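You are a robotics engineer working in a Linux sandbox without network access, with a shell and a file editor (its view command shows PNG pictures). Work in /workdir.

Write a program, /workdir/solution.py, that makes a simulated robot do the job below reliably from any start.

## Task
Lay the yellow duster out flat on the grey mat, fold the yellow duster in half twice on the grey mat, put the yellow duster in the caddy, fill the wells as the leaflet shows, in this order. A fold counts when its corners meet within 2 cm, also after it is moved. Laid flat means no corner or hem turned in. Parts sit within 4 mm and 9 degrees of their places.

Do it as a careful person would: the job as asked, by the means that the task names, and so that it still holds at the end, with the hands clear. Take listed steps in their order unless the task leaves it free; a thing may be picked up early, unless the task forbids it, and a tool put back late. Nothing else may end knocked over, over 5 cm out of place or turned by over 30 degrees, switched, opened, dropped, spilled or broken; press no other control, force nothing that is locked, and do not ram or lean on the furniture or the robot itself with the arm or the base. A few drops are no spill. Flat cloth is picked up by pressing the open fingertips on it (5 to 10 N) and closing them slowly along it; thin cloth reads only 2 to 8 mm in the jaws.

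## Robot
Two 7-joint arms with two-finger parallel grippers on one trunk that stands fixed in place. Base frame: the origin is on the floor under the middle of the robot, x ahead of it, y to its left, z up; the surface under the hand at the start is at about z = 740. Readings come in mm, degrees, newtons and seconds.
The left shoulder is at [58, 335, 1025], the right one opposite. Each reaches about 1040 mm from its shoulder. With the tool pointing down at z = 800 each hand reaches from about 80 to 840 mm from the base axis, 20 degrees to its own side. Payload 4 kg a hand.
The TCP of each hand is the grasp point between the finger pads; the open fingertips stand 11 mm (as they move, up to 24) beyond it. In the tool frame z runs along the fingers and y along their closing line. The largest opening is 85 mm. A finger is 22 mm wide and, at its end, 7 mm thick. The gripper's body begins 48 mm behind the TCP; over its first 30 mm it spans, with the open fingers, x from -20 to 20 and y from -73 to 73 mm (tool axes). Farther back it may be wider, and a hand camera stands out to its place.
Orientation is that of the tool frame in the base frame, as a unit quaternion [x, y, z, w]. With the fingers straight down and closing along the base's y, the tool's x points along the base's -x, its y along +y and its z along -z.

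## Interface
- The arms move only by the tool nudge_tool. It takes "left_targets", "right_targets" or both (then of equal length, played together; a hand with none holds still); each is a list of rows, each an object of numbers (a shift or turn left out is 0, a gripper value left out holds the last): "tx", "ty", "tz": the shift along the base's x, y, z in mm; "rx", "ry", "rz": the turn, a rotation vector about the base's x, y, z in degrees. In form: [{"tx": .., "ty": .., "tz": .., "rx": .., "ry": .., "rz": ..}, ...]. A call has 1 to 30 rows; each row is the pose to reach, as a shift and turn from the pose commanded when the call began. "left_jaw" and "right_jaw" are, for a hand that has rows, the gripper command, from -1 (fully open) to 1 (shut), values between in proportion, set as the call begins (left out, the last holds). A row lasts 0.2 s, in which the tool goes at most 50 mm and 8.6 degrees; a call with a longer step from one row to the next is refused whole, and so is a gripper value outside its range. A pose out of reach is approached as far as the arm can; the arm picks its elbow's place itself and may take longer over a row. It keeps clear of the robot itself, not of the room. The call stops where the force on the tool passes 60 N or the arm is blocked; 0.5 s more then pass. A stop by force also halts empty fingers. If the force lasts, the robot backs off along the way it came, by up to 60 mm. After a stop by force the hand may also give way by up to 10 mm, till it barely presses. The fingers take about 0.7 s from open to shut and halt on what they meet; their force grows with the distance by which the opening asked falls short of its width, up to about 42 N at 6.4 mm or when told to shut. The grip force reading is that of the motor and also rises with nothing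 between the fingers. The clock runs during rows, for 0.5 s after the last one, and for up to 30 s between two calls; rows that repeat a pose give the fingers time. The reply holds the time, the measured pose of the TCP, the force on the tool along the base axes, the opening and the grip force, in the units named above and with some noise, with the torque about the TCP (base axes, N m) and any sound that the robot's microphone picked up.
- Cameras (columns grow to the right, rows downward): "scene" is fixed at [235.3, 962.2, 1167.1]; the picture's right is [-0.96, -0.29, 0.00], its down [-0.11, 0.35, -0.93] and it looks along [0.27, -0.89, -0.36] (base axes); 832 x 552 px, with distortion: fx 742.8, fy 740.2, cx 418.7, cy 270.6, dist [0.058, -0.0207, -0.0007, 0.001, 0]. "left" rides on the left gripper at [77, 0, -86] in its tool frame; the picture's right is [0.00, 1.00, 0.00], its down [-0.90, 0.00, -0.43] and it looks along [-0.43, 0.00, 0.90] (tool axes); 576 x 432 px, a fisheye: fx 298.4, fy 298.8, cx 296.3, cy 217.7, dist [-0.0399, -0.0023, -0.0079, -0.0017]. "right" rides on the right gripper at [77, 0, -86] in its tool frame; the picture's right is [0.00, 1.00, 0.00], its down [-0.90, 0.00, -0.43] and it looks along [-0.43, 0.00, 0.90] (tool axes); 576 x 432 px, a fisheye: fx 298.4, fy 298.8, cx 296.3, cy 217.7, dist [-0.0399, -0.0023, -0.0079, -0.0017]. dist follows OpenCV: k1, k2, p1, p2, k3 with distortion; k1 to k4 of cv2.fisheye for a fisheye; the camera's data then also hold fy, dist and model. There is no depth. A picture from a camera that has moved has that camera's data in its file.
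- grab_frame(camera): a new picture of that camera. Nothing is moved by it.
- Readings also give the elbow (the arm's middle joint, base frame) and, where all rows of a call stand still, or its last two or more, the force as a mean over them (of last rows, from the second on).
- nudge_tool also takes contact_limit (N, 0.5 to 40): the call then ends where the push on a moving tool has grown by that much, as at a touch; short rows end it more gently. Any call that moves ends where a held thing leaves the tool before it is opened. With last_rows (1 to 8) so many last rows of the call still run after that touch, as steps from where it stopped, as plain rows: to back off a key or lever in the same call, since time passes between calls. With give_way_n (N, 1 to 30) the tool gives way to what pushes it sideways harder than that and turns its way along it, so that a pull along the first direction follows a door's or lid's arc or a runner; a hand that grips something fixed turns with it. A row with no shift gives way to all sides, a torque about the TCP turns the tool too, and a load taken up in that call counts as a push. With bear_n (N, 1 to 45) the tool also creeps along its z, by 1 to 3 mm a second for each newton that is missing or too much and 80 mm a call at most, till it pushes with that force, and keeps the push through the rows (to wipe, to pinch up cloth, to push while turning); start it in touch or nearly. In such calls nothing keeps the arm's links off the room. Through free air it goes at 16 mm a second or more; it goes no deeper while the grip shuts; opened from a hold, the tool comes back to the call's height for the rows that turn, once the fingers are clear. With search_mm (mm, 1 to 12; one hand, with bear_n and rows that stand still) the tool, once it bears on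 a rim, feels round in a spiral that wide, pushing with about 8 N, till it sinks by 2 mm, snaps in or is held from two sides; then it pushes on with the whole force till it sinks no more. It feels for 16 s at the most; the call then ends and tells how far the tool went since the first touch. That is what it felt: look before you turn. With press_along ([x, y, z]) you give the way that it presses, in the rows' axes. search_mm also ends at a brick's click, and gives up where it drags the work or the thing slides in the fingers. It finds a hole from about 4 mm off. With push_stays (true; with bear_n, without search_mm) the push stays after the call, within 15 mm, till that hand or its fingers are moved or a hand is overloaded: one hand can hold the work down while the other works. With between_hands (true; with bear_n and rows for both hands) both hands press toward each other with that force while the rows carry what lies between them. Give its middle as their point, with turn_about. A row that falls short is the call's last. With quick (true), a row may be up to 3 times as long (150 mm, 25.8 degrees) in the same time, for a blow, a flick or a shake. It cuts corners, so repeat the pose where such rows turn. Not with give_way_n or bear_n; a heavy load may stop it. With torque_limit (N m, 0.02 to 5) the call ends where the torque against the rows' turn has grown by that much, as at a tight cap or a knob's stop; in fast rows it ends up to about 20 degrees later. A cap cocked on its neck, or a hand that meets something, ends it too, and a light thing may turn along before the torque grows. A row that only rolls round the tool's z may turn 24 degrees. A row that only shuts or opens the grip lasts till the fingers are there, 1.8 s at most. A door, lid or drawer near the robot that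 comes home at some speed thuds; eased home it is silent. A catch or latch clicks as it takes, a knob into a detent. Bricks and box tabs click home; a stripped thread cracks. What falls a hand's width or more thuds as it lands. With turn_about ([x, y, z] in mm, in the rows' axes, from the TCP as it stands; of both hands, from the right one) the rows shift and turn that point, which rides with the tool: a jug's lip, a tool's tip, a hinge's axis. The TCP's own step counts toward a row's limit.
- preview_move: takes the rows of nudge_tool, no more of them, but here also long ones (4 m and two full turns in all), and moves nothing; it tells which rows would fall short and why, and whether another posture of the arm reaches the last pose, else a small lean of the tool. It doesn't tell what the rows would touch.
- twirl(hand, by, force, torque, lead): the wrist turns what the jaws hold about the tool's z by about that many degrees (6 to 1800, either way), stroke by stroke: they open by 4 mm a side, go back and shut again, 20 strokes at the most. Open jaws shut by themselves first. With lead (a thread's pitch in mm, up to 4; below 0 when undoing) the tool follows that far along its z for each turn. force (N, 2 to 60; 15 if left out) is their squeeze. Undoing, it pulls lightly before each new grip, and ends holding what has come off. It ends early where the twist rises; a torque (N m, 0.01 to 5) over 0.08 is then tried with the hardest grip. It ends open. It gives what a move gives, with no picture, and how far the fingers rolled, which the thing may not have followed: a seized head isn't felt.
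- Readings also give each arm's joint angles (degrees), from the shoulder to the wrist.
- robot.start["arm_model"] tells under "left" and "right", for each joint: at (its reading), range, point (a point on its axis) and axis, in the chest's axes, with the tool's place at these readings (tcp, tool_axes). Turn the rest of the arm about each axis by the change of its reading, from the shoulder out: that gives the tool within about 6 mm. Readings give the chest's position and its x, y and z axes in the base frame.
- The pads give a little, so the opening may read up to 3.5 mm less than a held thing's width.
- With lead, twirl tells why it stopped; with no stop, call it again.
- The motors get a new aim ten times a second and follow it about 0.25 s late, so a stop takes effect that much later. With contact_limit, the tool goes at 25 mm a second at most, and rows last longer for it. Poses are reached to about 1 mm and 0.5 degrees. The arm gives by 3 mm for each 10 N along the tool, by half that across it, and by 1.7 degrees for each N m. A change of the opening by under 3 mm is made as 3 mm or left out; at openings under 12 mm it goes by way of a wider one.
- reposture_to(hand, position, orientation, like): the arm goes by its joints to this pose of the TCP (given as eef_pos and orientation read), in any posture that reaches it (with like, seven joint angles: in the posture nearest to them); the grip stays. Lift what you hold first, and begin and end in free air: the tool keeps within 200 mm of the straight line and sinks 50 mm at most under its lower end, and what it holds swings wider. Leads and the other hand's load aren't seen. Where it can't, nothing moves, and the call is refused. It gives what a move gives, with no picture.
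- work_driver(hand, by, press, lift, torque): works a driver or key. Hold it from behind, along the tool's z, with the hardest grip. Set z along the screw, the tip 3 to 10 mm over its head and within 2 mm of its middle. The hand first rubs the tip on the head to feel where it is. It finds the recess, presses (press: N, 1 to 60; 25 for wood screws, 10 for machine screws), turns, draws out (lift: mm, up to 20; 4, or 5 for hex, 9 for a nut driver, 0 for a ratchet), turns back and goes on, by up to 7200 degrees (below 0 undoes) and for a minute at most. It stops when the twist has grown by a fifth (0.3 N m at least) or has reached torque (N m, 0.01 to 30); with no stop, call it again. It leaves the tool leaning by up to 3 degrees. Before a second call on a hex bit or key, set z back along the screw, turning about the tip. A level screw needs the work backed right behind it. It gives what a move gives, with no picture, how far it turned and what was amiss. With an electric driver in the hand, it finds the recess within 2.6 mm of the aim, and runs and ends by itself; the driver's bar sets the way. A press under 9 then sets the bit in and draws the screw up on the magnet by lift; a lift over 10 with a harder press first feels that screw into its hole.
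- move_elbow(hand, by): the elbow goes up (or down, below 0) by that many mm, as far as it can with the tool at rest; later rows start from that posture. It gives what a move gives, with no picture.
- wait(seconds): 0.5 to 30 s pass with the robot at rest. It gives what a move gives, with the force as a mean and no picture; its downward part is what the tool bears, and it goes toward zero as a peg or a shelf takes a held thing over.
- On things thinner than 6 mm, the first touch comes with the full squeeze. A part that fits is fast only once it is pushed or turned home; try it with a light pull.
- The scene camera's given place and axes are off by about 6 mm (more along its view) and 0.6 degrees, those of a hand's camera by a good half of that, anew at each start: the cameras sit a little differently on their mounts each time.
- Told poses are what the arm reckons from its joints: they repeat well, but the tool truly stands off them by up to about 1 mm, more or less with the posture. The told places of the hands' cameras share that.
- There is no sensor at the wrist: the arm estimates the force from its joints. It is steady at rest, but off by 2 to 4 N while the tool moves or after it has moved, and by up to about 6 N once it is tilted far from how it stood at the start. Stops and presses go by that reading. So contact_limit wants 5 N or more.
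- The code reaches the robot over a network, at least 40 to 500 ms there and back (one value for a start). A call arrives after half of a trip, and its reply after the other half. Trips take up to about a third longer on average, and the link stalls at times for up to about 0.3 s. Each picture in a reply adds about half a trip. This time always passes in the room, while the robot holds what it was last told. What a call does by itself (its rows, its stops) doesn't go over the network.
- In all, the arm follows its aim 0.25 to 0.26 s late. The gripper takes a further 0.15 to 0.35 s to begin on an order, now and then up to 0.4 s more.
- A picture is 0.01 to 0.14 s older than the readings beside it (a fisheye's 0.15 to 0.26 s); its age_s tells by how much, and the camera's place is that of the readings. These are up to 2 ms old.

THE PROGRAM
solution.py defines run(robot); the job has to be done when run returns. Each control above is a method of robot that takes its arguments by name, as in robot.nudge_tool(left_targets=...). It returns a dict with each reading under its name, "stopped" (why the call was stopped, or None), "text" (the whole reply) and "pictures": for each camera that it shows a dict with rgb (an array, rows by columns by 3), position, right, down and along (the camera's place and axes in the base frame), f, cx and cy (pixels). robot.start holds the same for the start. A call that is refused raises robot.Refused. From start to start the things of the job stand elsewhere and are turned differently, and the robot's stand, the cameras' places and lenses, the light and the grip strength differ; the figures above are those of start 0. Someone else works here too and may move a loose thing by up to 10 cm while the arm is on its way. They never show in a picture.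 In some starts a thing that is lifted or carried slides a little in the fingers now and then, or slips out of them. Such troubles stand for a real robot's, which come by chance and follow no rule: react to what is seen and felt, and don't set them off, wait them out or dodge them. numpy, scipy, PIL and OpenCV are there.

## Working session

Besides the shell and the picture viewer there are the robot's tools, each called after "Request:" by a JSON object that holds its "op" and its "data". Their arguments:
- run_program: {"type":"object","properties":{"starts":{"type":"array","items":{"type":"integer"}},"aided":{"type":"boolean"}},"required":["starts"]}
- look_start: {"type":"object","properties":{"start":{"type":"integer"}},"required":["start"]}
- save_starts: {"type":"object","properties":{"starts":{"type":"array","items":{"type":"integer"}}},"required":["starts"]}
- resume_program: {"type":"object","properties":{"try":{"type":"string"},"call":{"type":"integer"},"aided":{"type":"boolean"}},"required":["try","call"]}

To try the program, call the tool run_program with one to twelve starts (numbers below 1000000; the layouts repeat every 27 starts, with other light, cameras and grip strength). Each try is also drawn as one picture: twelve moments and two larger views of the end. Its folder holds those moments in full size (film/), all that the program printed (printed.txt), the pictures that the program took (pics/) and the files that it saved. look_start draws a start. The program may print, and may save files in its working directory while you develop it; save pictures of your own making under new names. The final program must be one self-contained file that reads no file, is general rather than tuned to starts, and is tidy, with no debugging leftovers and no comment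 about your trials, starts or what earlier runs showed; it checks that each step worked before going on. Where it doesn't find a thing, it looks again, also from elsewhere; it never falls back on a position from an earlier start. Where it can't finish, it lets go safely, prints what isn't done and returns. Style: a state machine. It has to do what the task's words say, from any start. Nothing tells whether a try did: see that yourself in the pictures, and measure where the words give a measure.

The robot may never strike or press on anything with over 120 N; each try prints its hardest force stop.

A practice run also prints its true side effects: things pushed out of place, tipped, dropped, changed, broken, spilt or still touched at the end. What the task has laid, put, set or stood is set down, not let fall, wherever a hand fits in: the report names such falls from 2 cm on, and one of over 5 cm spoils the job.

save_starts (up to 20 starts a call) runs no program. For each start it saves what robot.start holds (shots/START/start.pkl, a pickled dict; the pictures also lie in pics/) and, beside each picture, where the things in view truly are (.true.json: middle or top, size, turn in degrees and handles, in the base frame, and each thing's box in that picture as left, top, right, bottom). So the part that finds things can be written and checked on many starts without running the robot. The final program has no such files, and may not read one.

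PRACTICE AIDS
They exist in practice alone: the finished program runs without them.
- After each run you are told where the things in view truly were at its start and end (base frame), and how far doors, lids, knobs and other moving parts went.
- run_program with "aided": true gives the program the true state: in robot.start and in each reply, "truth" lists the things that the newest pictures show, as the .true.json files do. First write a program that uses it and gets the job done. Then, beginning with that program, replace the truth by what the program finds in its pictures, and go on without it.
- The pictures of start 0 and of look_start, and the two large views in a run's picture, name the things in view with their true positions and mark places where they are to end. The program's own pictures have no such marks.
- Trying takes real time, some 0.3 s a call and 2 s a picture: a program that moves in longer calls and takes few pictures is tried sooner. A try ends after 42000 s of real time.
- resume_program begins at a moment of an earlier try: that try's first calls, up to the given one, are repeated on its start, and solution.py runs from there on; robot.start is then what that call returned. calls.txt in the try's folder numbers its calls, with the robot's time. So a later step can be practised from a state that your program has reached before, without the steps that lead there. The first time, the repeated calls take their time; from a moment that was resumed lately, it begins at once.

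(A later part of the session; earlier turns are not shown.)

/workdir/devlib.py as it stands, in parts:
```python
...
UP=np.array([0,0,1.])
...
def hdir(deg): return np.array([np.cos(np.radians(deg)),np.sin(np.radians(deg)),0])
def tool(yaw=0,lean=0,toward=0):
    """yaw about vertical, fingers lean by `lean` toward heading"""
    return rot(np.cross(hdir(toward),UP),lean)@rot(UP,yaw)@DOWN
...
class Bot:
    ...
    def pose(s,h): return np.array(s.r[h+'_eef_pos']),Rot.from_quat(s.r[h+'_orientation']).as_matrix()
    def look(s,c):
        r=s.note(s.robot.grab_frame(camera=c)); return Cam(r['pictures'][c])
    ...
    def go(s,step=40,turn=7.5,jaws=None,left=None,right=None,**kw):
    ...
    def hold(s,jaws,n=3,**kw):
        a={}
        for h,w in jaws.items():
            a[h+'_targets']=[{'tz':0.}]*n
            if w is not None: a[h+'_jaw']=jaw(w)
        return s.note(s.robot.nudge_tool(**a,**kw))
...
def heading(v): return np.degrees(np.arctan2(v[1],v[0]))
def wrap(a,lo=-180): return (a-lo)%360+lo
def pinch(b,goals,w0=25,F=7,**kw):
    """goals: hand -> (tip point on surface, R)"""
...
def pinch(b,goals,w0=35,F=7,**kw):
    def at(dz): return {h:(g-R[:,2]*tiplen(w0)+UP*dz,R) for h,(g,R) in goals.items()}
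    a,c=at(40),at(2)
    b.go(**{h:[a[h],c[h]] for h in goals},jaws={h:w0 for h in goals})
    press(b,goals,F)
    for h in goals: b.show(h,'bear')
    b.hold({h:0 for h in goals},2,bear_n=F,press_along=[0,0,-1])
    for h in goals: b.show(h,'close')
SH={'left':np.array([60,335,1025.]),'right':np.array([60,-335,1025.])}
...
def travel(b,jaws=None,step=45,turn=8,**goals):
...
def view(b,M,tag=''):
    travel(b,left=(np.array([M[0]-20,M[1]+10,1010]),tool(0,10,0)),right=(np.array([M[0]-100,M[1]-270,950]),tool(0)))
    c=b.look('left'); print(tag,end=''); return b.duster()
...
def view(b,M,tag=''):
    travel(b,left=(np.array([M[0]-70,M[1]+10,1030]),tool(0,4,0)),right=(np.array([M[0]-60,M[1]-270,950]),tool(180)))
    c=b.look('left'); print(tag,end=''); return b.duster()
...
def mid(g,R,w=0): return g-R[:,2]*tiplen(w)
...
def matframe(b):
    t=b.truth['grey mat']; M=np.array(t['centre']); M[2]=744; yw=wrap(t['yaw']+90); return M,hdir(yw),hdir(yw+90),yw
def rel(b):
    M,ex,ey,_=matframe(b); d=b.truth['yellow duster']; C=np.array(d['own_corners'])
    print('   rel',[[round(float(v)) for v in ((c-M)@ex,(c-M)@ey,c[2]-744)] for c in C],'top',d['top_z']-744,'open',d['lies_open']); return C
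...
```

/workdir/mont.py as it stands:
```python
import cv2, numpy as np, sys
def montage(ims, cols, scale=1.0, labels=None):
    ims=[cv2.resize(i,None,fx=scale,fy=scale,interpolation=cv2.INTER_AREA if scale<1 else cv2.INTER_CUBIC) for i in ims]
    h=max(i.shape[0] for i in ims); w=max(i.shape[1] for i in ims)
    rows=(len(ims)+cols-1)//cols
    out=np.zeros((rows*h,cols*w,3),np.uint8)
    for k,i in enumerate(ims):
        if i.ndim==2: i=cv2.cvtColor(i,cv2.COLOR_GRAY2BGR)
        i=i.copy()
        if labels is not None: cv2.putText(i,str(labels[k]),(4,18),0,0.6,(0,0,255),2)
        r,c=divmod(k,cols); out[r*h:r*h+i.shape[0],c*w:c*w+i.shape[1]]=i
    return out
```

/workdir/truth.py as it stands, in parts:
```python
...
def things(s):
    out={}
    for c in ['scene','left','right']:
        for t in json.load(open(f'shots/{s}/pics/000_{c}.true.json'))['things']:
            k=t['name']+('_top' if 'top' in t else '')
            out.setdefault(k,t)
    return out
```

```bash
cd /workdir; for r in 033 034 036 041; do echo "=== $r"; cat runs/${r}_start11/solution.py; done; cat pr.sh crop.py pics.py truth.py
```

```text
=== 033
import sys; sys.path.insert(0,'/workdir')
from devlib import *
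def run(robot):
    b=Bot(robot); b.hold({'left':None},1); b.look('left')
    M=np.array(b.truth['grey mat']['centre']); C=b.duster()
    ey=hdir(94); ex=np.cross(ey,UP); yw=heading(ex)
    E=M-ey*180+ex*((C[0]-M)@ex+65); E[2]=744; h='right'; w=40; lam=10
    R=tool(yw+180,lam,yw+90); off=np.zeros(3); z0=-4+7*np.sin(np.radians(lam))
    at=lambda y,z,w=w: (padedge(E+ey*y+UP*z,R,w,-ey)+off,R)
    travel(b,left=(E+[0,550,250],tool(90,20,-90)),right=at(-12,60),jaws={h:w})
    b.go(right=at(-12,0)); press(b,[h],4); b.show(h); 
    dz=b.pose(h)[0][2]-at(-12,z0)[0][2]; print('dz',dz); off[2]=dz+1.2
    def rel():
        p,Q=b.pose(h); y=Q[:,1]*np.sign(Q[:,1]@-ey); q=p+Q[:,2]*tiplen(w)+y*w/2-E-off; print('   pad',round(q@ey,1),round(q[2],1),b.r[h+'_wrist_force'],b.r[h+'_width'])
    b.go(right=[at(-12,3),at(-8,z0)],step=2); rel()
    for y,z in ((1,z0),(3.5,1),(8,6),(12,12),(17,18)):
        b.go(right=at(y,z),step=1.5); rel(); b.look(h); b.duster()
    for w in (28,16,0):
        b.go(right=at(17,18,w),step=3,jaws={h:w}); rel(); b.look(h); b.duster()
    rise(b,[h],25); b.look(h); b.show(h); b.duster()
=== 034
import sys; sys.path.insert(0,'/workdir')
from devlib import *
def run(robot):
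    b=Bot(robot); h='right'; b.hold({h:None},1); b.look(h); C=b.duster()
    ey=hdir(94); ex=np.cross(ey,UP); yw=heading(ex)
    p,R0=b.pose(h); g=p+R0[:,2]*24; g[2]=745; R=lambda l: tool(yw+180,l,yw-90)
    T=(C[1]+C[2])/2; D=(T-g)@ey; print('D',D)
    at=lambda y,z,l: (mid(g+ey*y+UP*z,R(l)),R(l))
    b.go(right=[at(30,65,0),at(90,85,15)],step=12,turn=5); b.look(h); b.look('scene'); b.duster()
    b.go(right=[at(D-110,80,25),at(D-50,55,35),at(D-15,25,40)],step=12,turn=5); b.look(h); b.look('scene'); b.duster(); b.show(h)
    b.go(right=[at(D-6,10,45)],step=8,turn=5); b.look(h); b.duster(); b.show(h)
    b.hold({h:20},3); b.look(h); b.duster()
    b.go(right=[at(D+20,22,45),at(D+40,80,20)],step=12,turn=5); b.look('scene')
    travel(b,right=([540,-30,900],tool(180))); b.look(h); b.duster()
=== 036
import sys; sys.path.insert(0,'/workdir')
from devlib import *
def run(robot):
    b=Bot(robot); h='left'; b.hold({h:None},1); b.look('right'); C=b.duster()
    d=hdir(-42); E=np.array([456,8,744.])+d*22; w=78; R=tool(-42+180)
    travel(b,right=([480,-420,950],tool(180)))
    travel(b,left=(mid(E+UP*70,R,w),R),jaws={h:w})
    b.go(left=(mid(E+UP*3,R,w),R)); b.look(h); press(b,[h],8); b.show(h); b.look(h); b.duster()
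    for w in (62,48,34,20,0):
        squeeze(b,h,w,d*0,8); b.look(h); b.duster()
    rise(b,[h],40); b.show(h); b.look(h); b.look('scene'); b.duster()
    B=np.array([531,220,746.]); 
    at=lambda x,y,z: (mid(B+[x,y,z],R),R)
    b.go(left=[at(-20,-230,130),at(30,-180,225)],step=20); b.look('scene'); b.duster()
    b.go(left=[at(80,-80,215),at(30,-30,150)],step=15); b.look('scene'); b.look(h); b.duster()
    b.go(left=[at(-30,30,70),at(-58,58,10)],step=12); b.look('scene'); b.look(h); b.duster(); b.show(h)
    b.hold({h:40},3); b.look(h); b.duster()
    rise(b,[h],150); b.look(h); b.look('scene'); b.duster()
=== 041
import sys; sys.path.insert(0,'/workdir')
from devlib import *
def run(robot):
    b=Bot(robot); b.hold({'left':None},1); b.look('left')
    M,ex,ey,yw=matframe(b); C=rel(b); ic=18
    D=lambda v: dict(zip(SH,v)); sg=D((1,-1)); K=D((2,3)); T=D((1,0))
    R=lambda h,l=0: tool(yw+180-90*sg[h],l,yw)
    g={h:C[K[h]]+ex*28-ey*ic*sg[h] for h in SH}
    for h in SH: g[h][2]=745
    touch(b,{h:(g[h],R(h)) for h in SH},0,5)
    for h in SH: b.show(h)
    drag(b,{h:ex*(-186-(C[K[h]]-M)@ex) for h in SH},4,6)
    for h in SH: b.show(h)
    off={h:UP*(b.pose(h)[0][2]+.3*b.r[h+'_wrist_force'][2]-24.2-745) for h in SH}; print(off)
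    rise(b,SH,30); b.look('left'); b.look('right'); C=rel(b); M,ex,ey,yw=matframe(b)
    lam=10; w=44; z0=-4+7*np.sin(np.radians(lam))+.8
    E={h:M-ex*180+ey*((C[K[h]]-M)@ey-ic*sg[h]) for h in SH}
    at=lambda x,z,w=w: {h:(padedge(E[h]+ex*x+UP*z,R(h,lam),w,-ex)+off[h],R(h,lam)) for h in SH}
    b.go(**at(-13,25),jaws=D((w,w))); b.go(**at(-13,z0),step=6)
    for h in SH: b.show(h)
    for x,z in ((1,z0),(5,1),(12,6),(20,14)):
        b.go(**at(x,z),step=1.5); b.look('left'); b.look('right'); rel(b)
    for w in (28,14,0):
        b.go(**at(x,z,w),step=3,jaws=D((w,w)))
    for h in SH: b.show(h)
    b.look('left'); b.look('right'); C=rel(b)
    tip={h:b.pose(h)[0]+b.pose(h)[1][:,2]*24.2 for h in SH}
    dep={h:C[K[h]][2]-tip[h][2] for h in SH}; side={h:(tip[h]-C[K[h]])@ey for h in SH}; print(dep,side)
    at=lambda h,x,z,l=0: (mid(M+ex*x+ey*(sg[h]*150-35+side[h])+UP*z,R(h,l)),R(h,l)); L=296
    b.go(**{h:[at(h,-140,100),at(h,-135,L+14)] for h in SH},step=20); b.look('scene'); rel(b)
    b.go(**{h:[at(h,-125,L+2),at(h,70,L-170)] for h in SH},step=15); b.look('scene'); b.look('left'); b.look('right'); C=rel(b)
    t={h:C[T[h]]+ey*side[h] for h in SH}
    for h in SH: t[h][2]=745
    fin=lambda h,x,z,l: (mid(t[h]+ex*x+UP*z,R(h,l)),R(h,l))
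    b.go(**{h:[fin(h,110,95,0),fin(h,45,50,10),fin(h,14,18,20),fin(h,9,7,20)] for h in SH},step=15,turn=5)
    b.look('left'); b.look('right'); rel(b)
    b.go(**{h:fin(h,-2,10,20) for h in SH},jaws={h:30 for h in SH},step=4); b.look('left'); b.look('right'); rel(b)
    b.go(**{h:[fin(h,-14,20,20),fin(h,-30,60,10)] for h in SH},step=10); b.look('left'); b.look('right'); rel(b)
    view(b,M); rel(b)
#!/bin/bash
# compact print of a run
sed -e 's/ q \[.*//' -e 's/\.0\([],]\)/\1/g' runs/$1*/printed.txt | cut -c1-${2:-140}
import sys,glob
from mont import *
run=sys.argv[1]; x0,y0,x1,y1=map(int,sys.argv[2].split(',')); cols=int(sys.argv[3]); sc=float(sys.argv[4]); cam=sys.argv[5] if len(sys.argv)>5 else ''
lo=int(sys.argv[6]) if len(sys.argv)>6 else 1; hi=int(sys.argv[7]) if len(sys.argv)>7 else 9999
fs=[f for f in sorted(glob.glob(f'runs/{run}*/pics/*.png')) if lo<=int(f.split('/')[-1].split('_')[0])<=hi and any(c in f.split('/')[-1] for c in cam.split(','))]
ims=[cv2.imread(f)[y0:y1,x0:x1] for f in fs]
cv2.imwrite('v/a.png',montage(ims,cols,sc,[f.split('/')[-1][:-4] for f in fs])); print(len(fs))
import sys,glob
from mont import *
run=sys.argv[1]
lo=int(sys.argv[2]) if len(sys.argv)>2 else 1; hi=int(sys.argv[3]) if len(sys.argv)>3 else 9999
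cols=int(sys.argv[4]) if len(sys.argv)>4 else 4; sc=float(sys.argv[5]) if len(sys.argv)>5 else 0.8
cam=sys.argv[6] if len(sys.argv)>6 else ''
fs=[f for f in sorted(glob.glob(f'runs/{run}*/pics/*.png')) if lo<=int(f.split('/')[-1].split('_')[0])<=hi and cam in f.split('/')[-1]]
ims=[cv2.imread(f) for f in fs]
ims=[cv2.resize(i,(576,382),interpolation=cv2.INTER_AREA) if i.shape[1]>576 and cam!='scene' else i for i in ims]
cv2.imwrite('v/a.png',montage(ims,cols,sc,[f.split('/')[1].split('start')[-1]+' '+f.split('/')[-1][:-4] for f in fs])); print(len(fs))
import json, pickle, numpy as np
def things(s):
    out={}
    for c in ['scene','left','right']:
        for t in json.load(open(f'shots/{s}/pics/000_{c}.true.json'))['things']:
            k=t['name']+('_top' if 'top' in t else '')
            out.setdefault(k,t)
    return out
```

View /workdir/start0/pics/000_scene.png

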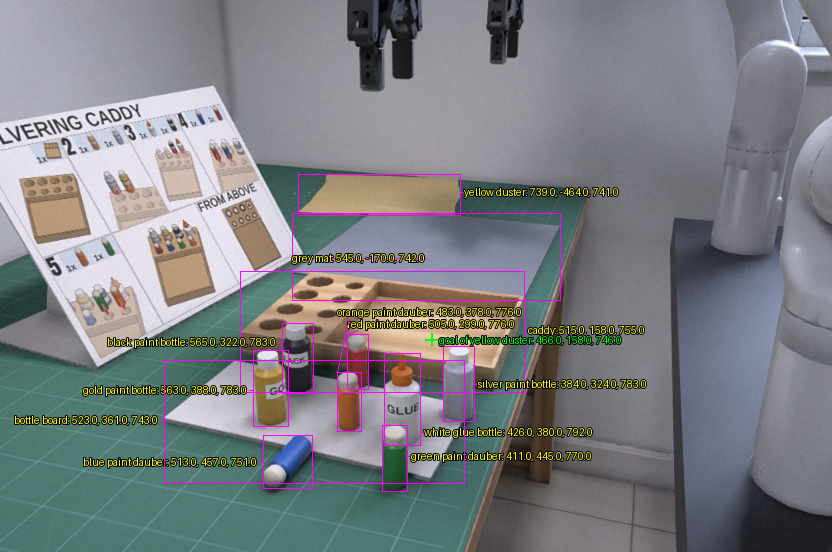

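```bash
cd /workdir; cat > /tmp/lay.py <<'E'
import sys; sys.path.insert(0,'/workdir')
from devlib import *; from truth import things
def wd(h,g,lean,toward):
    w=g-333*(hdir(toward)*np.sin(np.radians(lean))-UP*np.cos(np.radians(lean))); return np.linalg.norm(w-SH[h])
rows=[]
for s in range(40):
    T=things(s); t=T['grey mat']; M=np.array(t['centre']); M[2]=744; yw=wrap(t['yaw']+90); ex=hdir(yw); ey=hdir(yw+90)
    P=lambda x,y: M+ex*x+ey*y
    yl,yr=100,-166
    c=T['caddy']
    rows.append((M[0],f"{s:2d} M {M[0]:.0f},{M[1]:.0f},{yw:.0f} cad {c['centre'][0]-M[0]:.0f},{c['centre'][1]-M[1]:.0f} near scoop L {wd('left',P(-180,yl),10,yw):.0f} R {wd('right',P(-180,yr),10,yw):.0f} | rel(-30,20) L {wd('left',P(-30,yl),20,yw+180):.0f} R {wd('right',P(-30,yr),20,yw+180):.0f} | far scoop L {wd('left',P(180,yl),10,yw+180):.0f} R {wd('right',P(180,yr),10,yw+180):.0f} | rel(30,20) R {wd('right',P(30,yr),20,yw):.0f}"))
for r in sorted(rows): print(r[1])
E
python /tmp/lay.py
```

```text
15 M 432,-71,0 cad 9,333 near scoop L 337 R 173 | rel(-30,20) L 550 R 467 | far scoop L 684 R 619 | rel(30,20) R 306
 1 M 445,-8,-4 cad -15,328 near scoop L 278 R 229 | rel(-30,20) L 538 R 484 | far scoop L 682 R 629 | rel(30,20) R 336
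23 M 445,0,1 cad -29,316 near scoop L 284 R 228 | rel(-30,20) L 523 R 503 | far scoop L 664 R 651 | rel(30,20) R 349
28 M 445,-8,-4 cad -15,328 near scoop L 278 R 229 | rel(-30,20) L 538 R 484 | far scoop L 682 R 629 | rel(30,20) R 336
 7 M 482,-50,-2 cad 4,325 near scoop L 338 R 224 | rel(-30,20) L 586 R 514 | far scoop L 727 R 665 | rel(30,20) R 355
34 M 482,-50,-2 cad 3,325 near scoop L 338 R 224 | rel(-30,20) L 586 R 514 | far scoop L 727 R 665 | rel(30,20) R 355
 3 M 488,-52,-2 cad -1,316 near scoop L 343 R 228 | rel(-30,20) L 592 R 520 | far scoop L 733 R 670 | rel(30,20) R 360
30 M 488,-52,-2 cad -1,316 near scoop L 343 R 228 | rel(-30,20) L 592 R 520 | far scoop L 733 R 670 | rel(30,20) R 360
12 M 490,-22,2 cad 5,342 near scoop L 329 R 246 | rel(-30,20) L 571 R 542 | far scoop L 711 R 693 | rel(30,20) R 382
39 M 490,-22,2 cad 5,342 near scoop L 329 R 246 | rel(-30,20) L 571 R 542 | far scoop L 711 R 693 | rel(30,20) R 382
17 M 495,-171,2 cad -15,341 near scoop L 460 R 209 | rel(-30,20) L 655 R 526 | far scoop L 780 R 680 | rel(30,20) R 358
10 M 497,-66,3 cad -37,324 near scoop L 372 R 232 | rel(-30,20) L 596 R 541 | far scoop L 730 R 694 | rel(30,20) R 377
37 M 497,-66,3 cad -37,324 near scoop L 372 R 232 | rel(-30,20) L 596 R 541 | far scoop L 730 R 694 | rel(30,20) R 377
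24 M 502,1,1 cad -6,311 near scoop L 316 R 269 | rel(-30,20) L 574 R 557 | far scoop L 717 R 706 | rel(30,20) R 400
 5 M 533,-8,0 cad 15,324 near scoop L 341 R 289 | rel(-30,20) L 608 R 581 | far scoop L 753 R 730 | rel(30,20) R 422
16 M 533,-19,-2 cad 19,329 near scoop L 346 R 283 | rel(-30,20) L 617 R 571 | far scoop L 762 R 721 | rel(30,20) R 414
18 M 533,-101,0 cad 20,315 near scoop L 413 R 249 | rel(-30,20) L 651 R 562 | far scoop L 788 R 716 | rel(30,20) R 396
32 M 533,-8,0 cad 15,324 near scoop L 341 R 289 | rel(-30,20) L 608 R 581 | far scoop L 753 R 730 | rel(30,20) R 422
 6 M 541,-152,4 cad -25,321 near scoop L 470 R 260 | rel(-30,20) L 676 R 578 | far scoop L 803 R 732 | rel(30,20) R 410
33 M 541,-152,4 cad -25,321 near scoop L 470 R 260 | rel(-30,20) L 676 R 578 | far scoop L 803 R 732 | rel(30,20) R 410
20 M 543,10,-2 cad -13,310 near scoop L 333 R 308 | rel(-30,20) L 615 R 589 | far scoop L 762 R 737 | rel(30,20) R 435
26 M 544,-118,-2 cad -28,330 near scoop L 428 R 252 | rel(-30,20) L 674 R 565 | far scoop L 812 R 719 | rel(30,20) R 399
 0 M 545,-170,-1 cad -30,328 near scoop L 474 R 249 | rel(-30,20) L 701 R 567 | far scoop L 833 R 721 | rel(30,20) R 400
 2 M 545,-109,1 cad -37,318 near scoop L 429 R 261 | rel(-30,20) L 663 R 576 | far scoop L 799 R 730 | rel(30,20) R 409
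19 M 545,-10,-1 cad -18,317 near scoop L 350 R 298 | rel(-30,20) L 622 R 588 | far scoop L 768 R 738 | rel(30,20) R 431
25 M 545,-1,-1 cad -23,313 near scoop L 343 R 303 | rel(-30,20) L 619 R 591 | far scoop L 765 R 740 | rel(30,20) R 434
27 M 545,-169,-1 cad -30,328 near scoop L 473 R 249 | rel(-30,20) L 701 R 567 | far scoop L 833 R 721 | rel(30,20) R 400
29 M 545,-109,1 cad -37,318 near scoop L 429 R 261 | rel(-30,20) L 663 R 576 | far scoop L 799 R 730 | rel(30,20) R 409
 9 M 588,-142,0 cad 0,301 near scoop L 478 R 295 | rel(-30,20) L 719 R 613 | far scoop L 855 R 768 | rel(30,20) R 446
21 M 588,-125,1 cad -21,337 near scoop L 467 R 300 | rel(-30,20) L 708 R 617 | far scoop L 844 R 772 | rel(30,20) R 450
36 M 588,-143,0 cad 1,302 near scoop L 479 R 295 | rel(-30,20) L 720 R 613 | far scoop L 855 R 768 | rel(30,20) R 446
13 M 592,-7,-4 cad 17,342 near scoop L 380 R 338 | rel(-30,20) L 671 R 625 | far scoop L 820 R 773 | rel(30,20) R 469
11 M 595,-100,4 cad -15,320 near scoop L 459 R 317 | rel(-30,20) L 695 R 636 | far scoop L 830 R 790 | rel(30,20) R 468
22 M 595,-124,4 cad -18,340 near scoop L 478 R 314 | rel(-30,20) L 707 R 633 | far scoop L 840 R 788 | rel(30,20) R 466
38 M 595,-101,4 cad -15,321 near scoop L 460 R 317 | rel(-30,20) L 696 R 635 | far scoop L 831 R 790 | rel(30,20) R 468
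 8 M 632,-6,-1 cad -22,319 near scoop L 414 R 374 | rel(-30,20) L 702 R 673 | far scoop L 849 R 824 | rel(30,20) R 513
35 M 632,-6,-1 cad -22,319 near scoop L 414 R 374 | rel(-30,20) L 702 R 673 | far scoop L 849 R 824 | rel(30,20) R 513
 4 M 635,-36,0 cad -5,306 near scoop L 435 R 365 | rel(-30,20) L 713 R 673 | far scoop L 858 R 825 | rel(30,20) R 510
31 M 635,-36,0 cad -5,306 near scoop L 435 R 365 | rel(-30,20) L 713 R 673 | far scoop L 858 R 825 | rel(30,20) R 510
14 M 641,-110,3 cad -15,317 near scoop L 494 R 358 | rel(-30,20) L 743 R 677 | far scoop L 880 R 832 | rel(30,20) R 510
```

```bash
cd /workdir; cat > solution.py <<'E'
import sys; sys.path.insert(0,'/workdir')
from devlib import *
def run(robot):
    b=Bot(robot); b.hold({'left':None},1); b.look('left')
    M,ex,ey,yw=matframe(b); C=rel(b); ic=17
    D=lambda v: dict(zip(SH,v)); sg=D((1,-1))
    R=lambda h,l=0: tool(yw+180-90*sg[h],l,yw)
    g=D(((C[1]+C[2])/2-ey*ic,(C[0]+C[3])/2+ey*ic))
    for h in SH: g[h][2]=745
    travel(b,**{h:(g[h]+UP*80,R(h)) for h in SH})
    pinch(b,{h:(g[h],R(h)) for h in SH}); b.look('left'); b.look('right'); rel(b)
    half=np.linalg.norm(g['left']-g['right'])/2
    y0=-184+ic+half; xs=-125; L=151-19
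    at=lambda h,x,z,l=0: (mid(M+ex*x+ey*(sg[h]*(half+.5)+y0)+UP*z,R(h,l)),R(h,l))
    b.go(**{h:[(b.pose(h)[0]+UP*100,None),at(h,xs+L+30,L+25)] for h in SH},step=20); b.look('scene'); b.look('left'); rel(b)
    b.go(**{h:[at(h,xs+L+20,L+6),at(h,xs+L-50,L-52,5)] for h in SH},step=10); b.look('scene'); b.look('left'); rel(b)
    b.go(**{h:[at(h,xs+28,30,20),at(h,xs+12,10,25)] for h in SH},step=10); b.look('scene'); b.look('left'); b.look('right'); rel(b)
    b.go(**{h:at(h,xs,13,25) for h in SH},jaws={h:30 for h in SH},step=4); b.look('left'); rel(b)
    b.go(**{h:[at(h,xs-12,22,25),at(h,xs-30,60,10)] for h in SH},step=10)
    b.look('scene');view(b,M); C=rel(b)
E
```

```text
(no output)
```

Request:
{"op": "resume_program", "data": {"try": "013_start11", "call": 23, "aided": true}}

```text
start 11: the program ran to its end; ended at 76 s after 24 calls; force stops 0; side effects: none; picture: runs/044_start11/film.png
truly, at the start (base frame, mm): yellow duster middle [735.0, -456.0, 741.0], its own corners [[940.0, -536.0, 741.0], [815.0, -261.0, 742.0], [538.0, -385.0, 741.0], [680.0, -540.0, 749.0]], 98% lying open; grey mat top [595.0, -100.0, 744.0], turned -86.0 degrees; caddy top [531.0, 220.0, 746.0], turned -90.0 degrees; caddy middle [580.0, 220.0, 755.0], turned -90.0 degrees; silver paint bottle middle [399.0, 395.0, 755.0], turned -94.0 degrees; gold paint bottle middle [690.0, 477.0, 783.0], turned -159.0 degrees; black paint bottle middle [715.0, 368.0, 783.0], turned -123.0 degrees; white glue bottle middle [648.0, 558.0, 757.0], turned -7.0 degrees; red paint dauber middle [423.0, 445.0, 770.0], turned -60.0 degrees; blue paint dauber middle [628.0, 443.0, 776.0], turned 170.0 degrees; green paint dauber middle [520.0, 338.0, 769.0], turned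 103.0 degrees; orange paint dauber middle [580.0, 337.0, 770.0], turned 56.0 degrees; grey mat middle [595.0, -100.0, 742.0], turned -86.0 degrees; bottle board middle [595.0, 422.0, 743.0], turned -93.0 degrees
truly, at the end (base frame, mm): yellow duster middle [543.0, -136.0, 746.0], its own corners [[629.0, -287.0, 743.0], [603.0, 12.0, 746.0], [597.0, 21.0, 745.0], [623.0, -272.0, 745.0]], 53% lying open; grey mat top [595.0, -100.0, 744.0], turned -86.0 degrees; caddy top [531.0, 220.0, 746.0], turned -90.0 degrees; caddy middle [580.0, 220.0, 755.0], turned -90.0 degrees; silver paint bottle middle [399.0, 395.0, 755.0], turned -94.0 degrees; gold paint bottle middle [690.0, 477.0, 783.0], turned -159.0 degrees; black paint bottle middle [715.0, 368.0, 783.0], turned -123.0 degrees; white glue bottle middle [648.0, 558.0, 757.0], turned -7.0 degrees; red paint dauber middle [423.0, 445.0, 770.0], turned -60.0 degrees; blue paint dauber middle [628.0, 443.0, 776.0], turned 170.0 degrees; green paint dauber middle [520.0, 338.0, 769.0], turned 103.0 degrees; orange paint dauber middle [580.0, 337.0, 770.0], turned 56.0 degrees; grey mat middle [595.0, -100.0, 742.0], turned -86.0 degrees
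   rel [[148, -158, 1], [151, 144, 2], [-145, 157, 1], [-151, -140, 1]] top 5.0 open 1.0
5 bear left t 48.5 p [589.1, 32.8, 768.0] F [-0.8, 2.2, 6.9] w 37.2 g 1.0 q [28.0, 56.5, -2.6, 68.6, 2.9, 55.1, 55.0] 
5 bear right t 48.5 p [603.4, -231.9, 767.7] F [-2.0, -0.6, 8.7] w 37.5 g 1.5 q [2.0, 51.7, -14.9, 82.4, 16.4, 48.1, 71.2] 
6 close left t 54.4 p [589.9, 31.2, 769.2] F [1.8, -0.8, 6.8] w 2.1 g 9.6 q [28.0, 56.3, -2.8, 68.7, 2.9, 54.8, 54.9] 
6 close right t 54.4 p [603.1, -230.4, 769.1] F [-1.8, 0.3, 7.0] w 2.1 g 15.0 q [1.9, 51.7, -15.2, 82.3, 16.4, 48.4, 71.6] 
   rel [[135, -160, 1], [139, 141, 2], [-131, 152, 1], [-131, -147, 1]] top 13.0 open 0.92
   rel [[44, -190, 14], [39, 109, 16], [31, 120, 27], [30, -174, 20]] top 164.0 open 0.09
   rel [[33, -188, 0], [28, 111, 1], [11, 122, 1], [17, -174, 1]] top 93.0 open 0.29
   rel [[23, -189, -1], [17, 111, 2], [10, 122, 1], [17, -174, 1]] top 21.0 open 0.51
   rel [[21, -189, -1], [16, 111, 2], [10, 121, 1], [16, -174, 1]] top 15.0 open 0.53
   duster [[629.0, -287.0, 743.0], [603.0, 12.0, 746.0], [597.0, 21.0, 745.0], [623.0, -272.0, 745.0]] open 0.53 top 759.0
   rel [[21, -189, -1], [16, 111, 2], [10, 121, 1], [16, -174, 1]] top 15.0 open 0.53
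```

```bash
cd /workdir; python pics.py 044 1 99 4 0.7; ls runs/044_start11/pics/*.png | wc -l
```

```text
13
13
```

View /workdir/v/a.png

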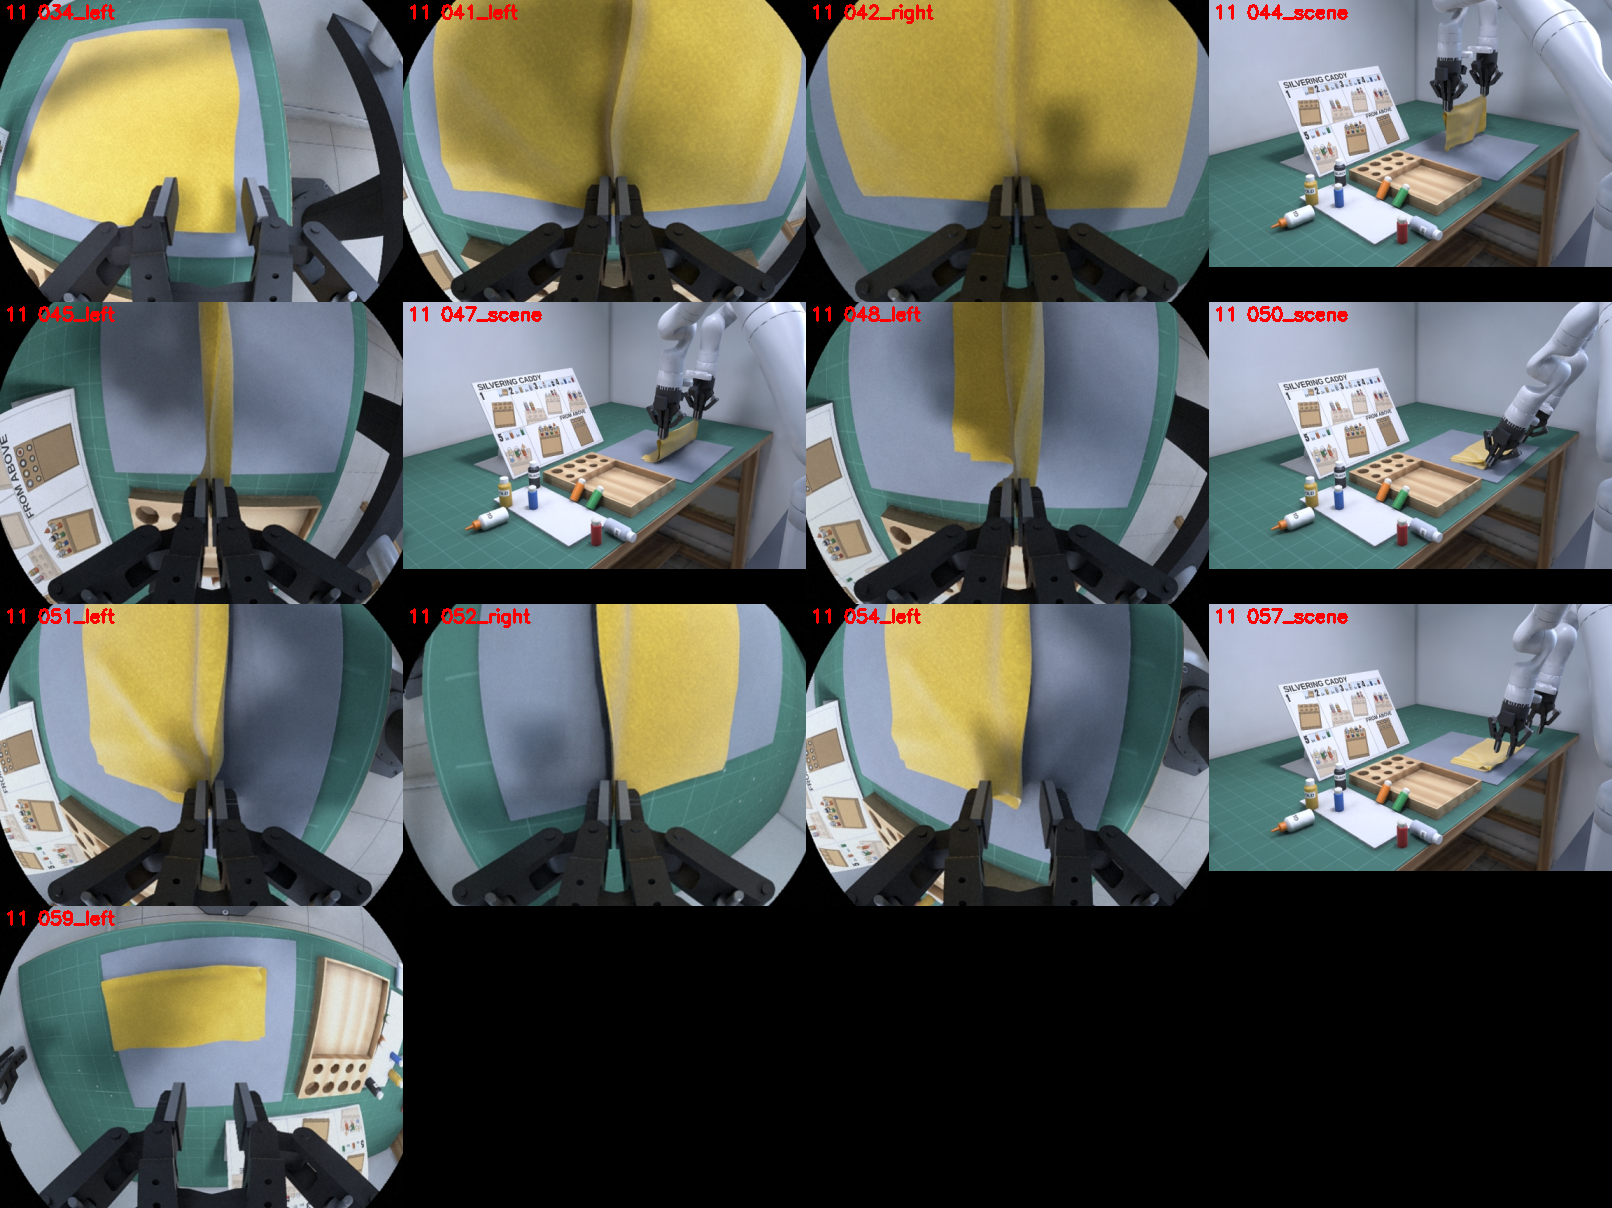

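```bash
cd /workdir; cat > solution.py <<'E'
import sys; sys.path.insert(0,'/workdir')
from devlib import *
def run(robot):
    b=Bot(robot); b.hold({'left':None},1); b.look('left')
    M,ex,ey,yw=matframe(b); C=rel(b); ic=17
    D=lambda v: dict(zip(SH,v)); sg=D((1,-1))
    R=lambda h,l=0,d=0: tool(yw+d+180-90*sg[h],l,yw)
    g=D(((C[1]+C[2])/2-ey*ic,(C[0]+C[3])/2+ey*ic))
    dl=D((heading(C[1]-C[2])-yw,heading(C[0]-C[3])-yw)); print(dl)
    for h in SH: g[h][2]=745
    travel(b,**{h:(g[h]+UP*80,R(h)) for h in SH})
    pinch(b,{h:(g[h],R(h,0,dl[h])) for h in SH}); b.look('left'); rel(b)
    half=np.linalg.norm(g['left']-g['right'])/2
    y0=-184+ic+half; xs=-125; L=151-19
    at=lambda h,x,z,l=0,t=.5: (mid(M+ex*x+ey*(sg[h]*(half+t)+y0)+UP*z,R(h,l)),R(h,l))
    b.go(**{h:[(b.pose(h)[0]+UP*100,None),at(h,xs+L+30,L+25)] for h in SH},step=20); b.look('left'); rel(b)
    for t in (-3,-1,2,4,.5):
        b.go(**{h:at(h,xs+L+30,L+25,0,t) for h in SH}); b.hold({h:None for h in SH},5); b.look('left'); print(t,b.r['left_wrist_force'],b.r['right_wrist_force']); rel(b)
    b.go(**{h:[at(h,xs+L+20,L+6),at(h,xs+L-50,L-52,5)] for h in SH},step=10); b.look('left'); rel(b)
    b.go(**{h:[at(h,xs+28,30,20),at(h,xs+12,10,25)] for h in SH},step=10); b.look('left'); b.look('right'); rel(b)
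    b.go(**{h:at(h,xs,13,25) for h in SH},jaws={h:30 for h in SH},step=4)
    b.go(**{h:[at(h,xs-12,22,25),at(h,xs-30,60,10)] for h in SH},step=10)
    b.look('scene');view(b,M); C=rel(b)
E
```

```text
(no output)
```

Request:
{"op": "resume_program", "data": {"try": "013_start11", "call": 23, "aided": true}}

```text
start 11: the program ran to its end; ended at 90 s after 34 calls; force stops 0; side effects: none; picture: runs/045_start11/film.png
truly, at the start (base frame, mm): yellow duster middle [735.0, -456.0, 741.0], its own corners [[940.0, -536.0, 741.0], [815.0, -261.0, 742.0], [538.0, -385.0, 741.0], [680.0, -540.0, 749.0]], 98% lying open; grey mat top [595.0, -100.0, 744.0], turned -86.0 degrees; caddy top [531.0, 220.0, 746.0], turned -90.0 degrees; caddy middle [580.0, 220.0, 755.0], turned -90.0 degrees; silver paint bottle middle [399.0, 395.0, 755.0], turned -94.0 degrees; gold paint bottle middle [690.0, 477.0, 783.0], turned -159.0 degrees; black paint bottle middle [715.0, 368.0, 783.0], turned -123.0 degrees; white glue bottle middle [648.0, 558.0, 757.0], turned -7.0 degrees; red paint dauber middle [423.0, 445.0, 770.0], turned -60.0 degrees; blue paint dauber middle [628.0, 443.0, 776.0], turned 170.0 degrees; green paint dauber middle [520.0, 338.0, 769.0], turned 103.0 degrees; orange paint dauber middle [580.0, 337.0, 770.0], turned 56.0 degrees; grey mat middle [595.0, -100.0, 742.0], turned -86.0 degrees; bottle board middle [595.0, 422.0, 743.0], turned -93.0 degrees
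truly, at the end (base frame, mm): yellow duster middle [542.0, -135.0, 745.0], its own corners [[632.0, -283.0, 746.0], [602.0, 15.0, 746.0], [596.0, 17.0, 745.0], [625.0, -273.0, 745.0]], 52% lying open; grey mat top [595.0, -100.0, 744.0], turned -86.0 degrees; caddy top [531.0, 220.0, 746.0], turned -90.0 degrees; caddy middle [580.0, 220.0, 755.0], turned -90.0 degrees; silver paint bottle middle [399.0, 395.0, 755.0], turned -94.0 degrees; gold paint bottle middle [690.0, 477.0, 783.0], turned -159.0 degrees; black paint bottle middle [715.0, 368.0, 783.0], turned -123.0 degrees; white glue bottle middle [648.0, 558.0, 757.0], turned -7.0 degrees; red paint dauber middle [423.0, 445.0, 770.0], turned -60.0 degrees; blue paint dauber middle [628.0, 443.0, 776.0], turned 170.0 degrees; green paint dauber middle [520.0, 338.0, 769.0], turned 103.0 degrees; orange paint dauber middle [580.0, 337.0, 770.0], turned 56.0 degrees; grey mat middle [595.0, -100.0, 742.0], turned -86.0 degrees
   rel [[148, -158, 1], [151, 144, 2], [-145, 157, 1], [-151, -140, 1]] top 5.0 open 1.0
{'left': np.float64(-2.4570524291801803), 'right': np.float64(-3.427061302316514)}
5 bear left t 50.0 p [589.0, 32.5, 768.0] F [-0.7, 1.6, 7.9] w 37.2 g 0.9 q [27.7, 56.5, -3.3, 68.7, 3.5, 55.0, 57.1] 
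5 bear right t 50.0 p [603.4, -232.2, 767.7] F [-0.5, -2.4, 8.5] w 38.1 g 2.2 q [1.9, 51.7, -14.5, 82.5, 15.3, 47.9, 69.2] 
6 close left t 55.9 p [589.1, 31.0, 769.3] F [0.9, -0.6, 6.4] w 2.4 g 6.3 q [27.7, 56.4, -3.4, 68.6, 3.5, 55.0, 57.1] 
6 close right t 55.9 p [605.1, -231.4, 769.3] F [0.7, -1.0, 6.6] w 3.6 g 6.9 q [1.8, 51.2, -14.5, 83.2, 15.3, 46.7, 68.9] 
   rel [[138, -157, 1], [138, 142, 1], [-130, 152, 1], [-123, -144, 1]] top 12.0 open 0.91
   rel [[36, -187, 10], [30, 112, 18], [25, 120, 27], [29, -171, 19]] top 164.0 open 0.08
-3 [1.3, -0.4, 0.3] [0.8, 0.4, -1.0]
   rel [[51, -188, 15], [44, 110, 22], [41, 118, 28], [27, -175, 25]] top 168.0 open 0.11
-1 [1.4, -0.9, 0.9] [0.3, -0.8, -2.0]
   rel [[51, -188, 15], [40, 110, 22], [38, 118, 29], [30, -175, 24]] top 168.0 open 0.08
2 [2.1, -3.0, 1.3] [0.0, 3.3, -2.1]
   rel [[50, -187, 16], [39, 111, 23], [32, 118, 32], [32, -172, 24]] top 169.0 open 0.08
4 [2.8, -4.2, 1.0] [1.7, 5.4, -2.0]
   rel [[49, -188, 17], [37, 110, 22], [28, 118, 33], [31, -173, 25]] top 168.0 open 0.09
0.5 [2.2, -3.4, 0.3] [-0.5, 4.4, -2.8]
   rel [[50, -187, 16], [39, 112, 23], [31, 119, 33], [32, -172, 23]] top 168.0 open 0.09
   rel [[35, -189, 0], [29, 110, 2], [12, 115, 1], [18, -175, 1]] top 91.0 open 0.29
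   rel [[25, -189, 0], [20, 110, 1], [9, 116, 1], [18, -175, 1]] top 23.0 open 0.49
   duster [[632.0, -283.0, 746.0], [602.0, 15.0, 746.0], [596.0, 17.0, 745.0], [625.0, -273.0, 745.0]] open 0.52 top 759.0
   rel [[24, -185, 2], [15, 114, 2], [9, 117, 1], [18, -175, 1]] top 15.0 open 0.52
```

```bash
cd /workdir; bash pr.sh 045
```

```text
   rel [[148, -158, 1], [151, 144, 2], [-145, 157, 1], [-151, -140, 1]] top 5.0 open 1.0
{'left': np.float64(-2.4570524291801803), 'right': np.float64(-3.427061302316514)}
5 bear left t 50.0 p [589, 32.5, 768] F [-0.7, 1.6, 7.9] w 37.2 g 0.9
5 bear right t 50.0 p [603.4, -232.2, 767.7] F [-0.5, -2.4, 8.5] w 38.1 g 2.2
6 close left t 55.9 p [589.1, 31, 769.3] F [0.9, -0.6, 6.4] w 2.4 g 6.3
6 close right t 55.9 p [605.1, -231.4, 769.3] F [0.7, -1, 6.6] w 3.6 g 6.9
   rel [[138, -157, 1], [138, 142, 1], [-130, 152, 1], [-123, -144, 1]] top 12.0 open 0.91
   rel [[36, -187, 10], [30, 112, 18], [25, 120, 27], [29, -171, 19]] top 164.0 open 0.08
-3 [1.3, -0.4, 0.3] [0.8, 0.4, -1]
   rel [[51, -188, 15], [44, 110, 22], [41, 118, 28], [27, -175, 25]] top 168.0 open 0.11
-1 [1.4, -0.9, 0.9] [0.3, -0.8, -2]
   rel [[51, -188, 15], [40, 110, 22], [38, 118, 29], [30, -175, 24]] top 168.0 open 0.08
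2 [2.1, -3, 1.3] [0, 3.3, -2.1]
   rel [[50, -187, 16], [39, 111, 23], [32, 118, 32], [32, -172, 24]] top 169.0 open 0.08
4 [2.8, -4.2, 1] [1.7, 5.4, -2]
   rel [[49, -188, 17], [37, 110, 22], [28, 118, 33], [31, -173, 25]] top 168.0 open 0.09
0.5 [2.2, -3.4, 0.3] [-0.5, 4.4, -2.8]
   rel [[50, -187, 16], [39, 112, 23], [31, 119, 33], [32, -172, 23]] top 168.0 open 0.09
   rel [[35, -189, 0], [29, 110, 2], [12, 115, 1], [18, -175, 1]] top 91.0 open 0.29
   rel [[25, -189, 0], [20, 110, 1], [9, 116, 1], [18, -175, 1]] top 23.0 open 0.49
   duster [[632, -283, 746], [602, 15, 746], [596, 17, 745], [625, -273, 745]] open 0.52 top 759.0
   rel [[24, -185, 2], [15, 114, 2], [9, 117, 1], [18, -175, 1]] top 15.0 open 0.52
```

```bash
cd /workdir; python - <<'E'
import cv2,glob
from mont import montage
fs=['runs/044_start11/pics/%s.png'%n for n in ('041_left','045_left','048_left','051_left','054_left')]
ims=[cv2.imread(f)[60:330,170:420] for f in fs]
ims.append(cv2.resize(cv2.imread('runs/044_start11/pics/044_scene.png')[200:335,450:575],(250,270),interpolation=cv2.INTER_CUBIC))
cv2.imwrite('v/a.png',montage(ims,3,2.0,['']*6))
E
```

```text
(no output)
```

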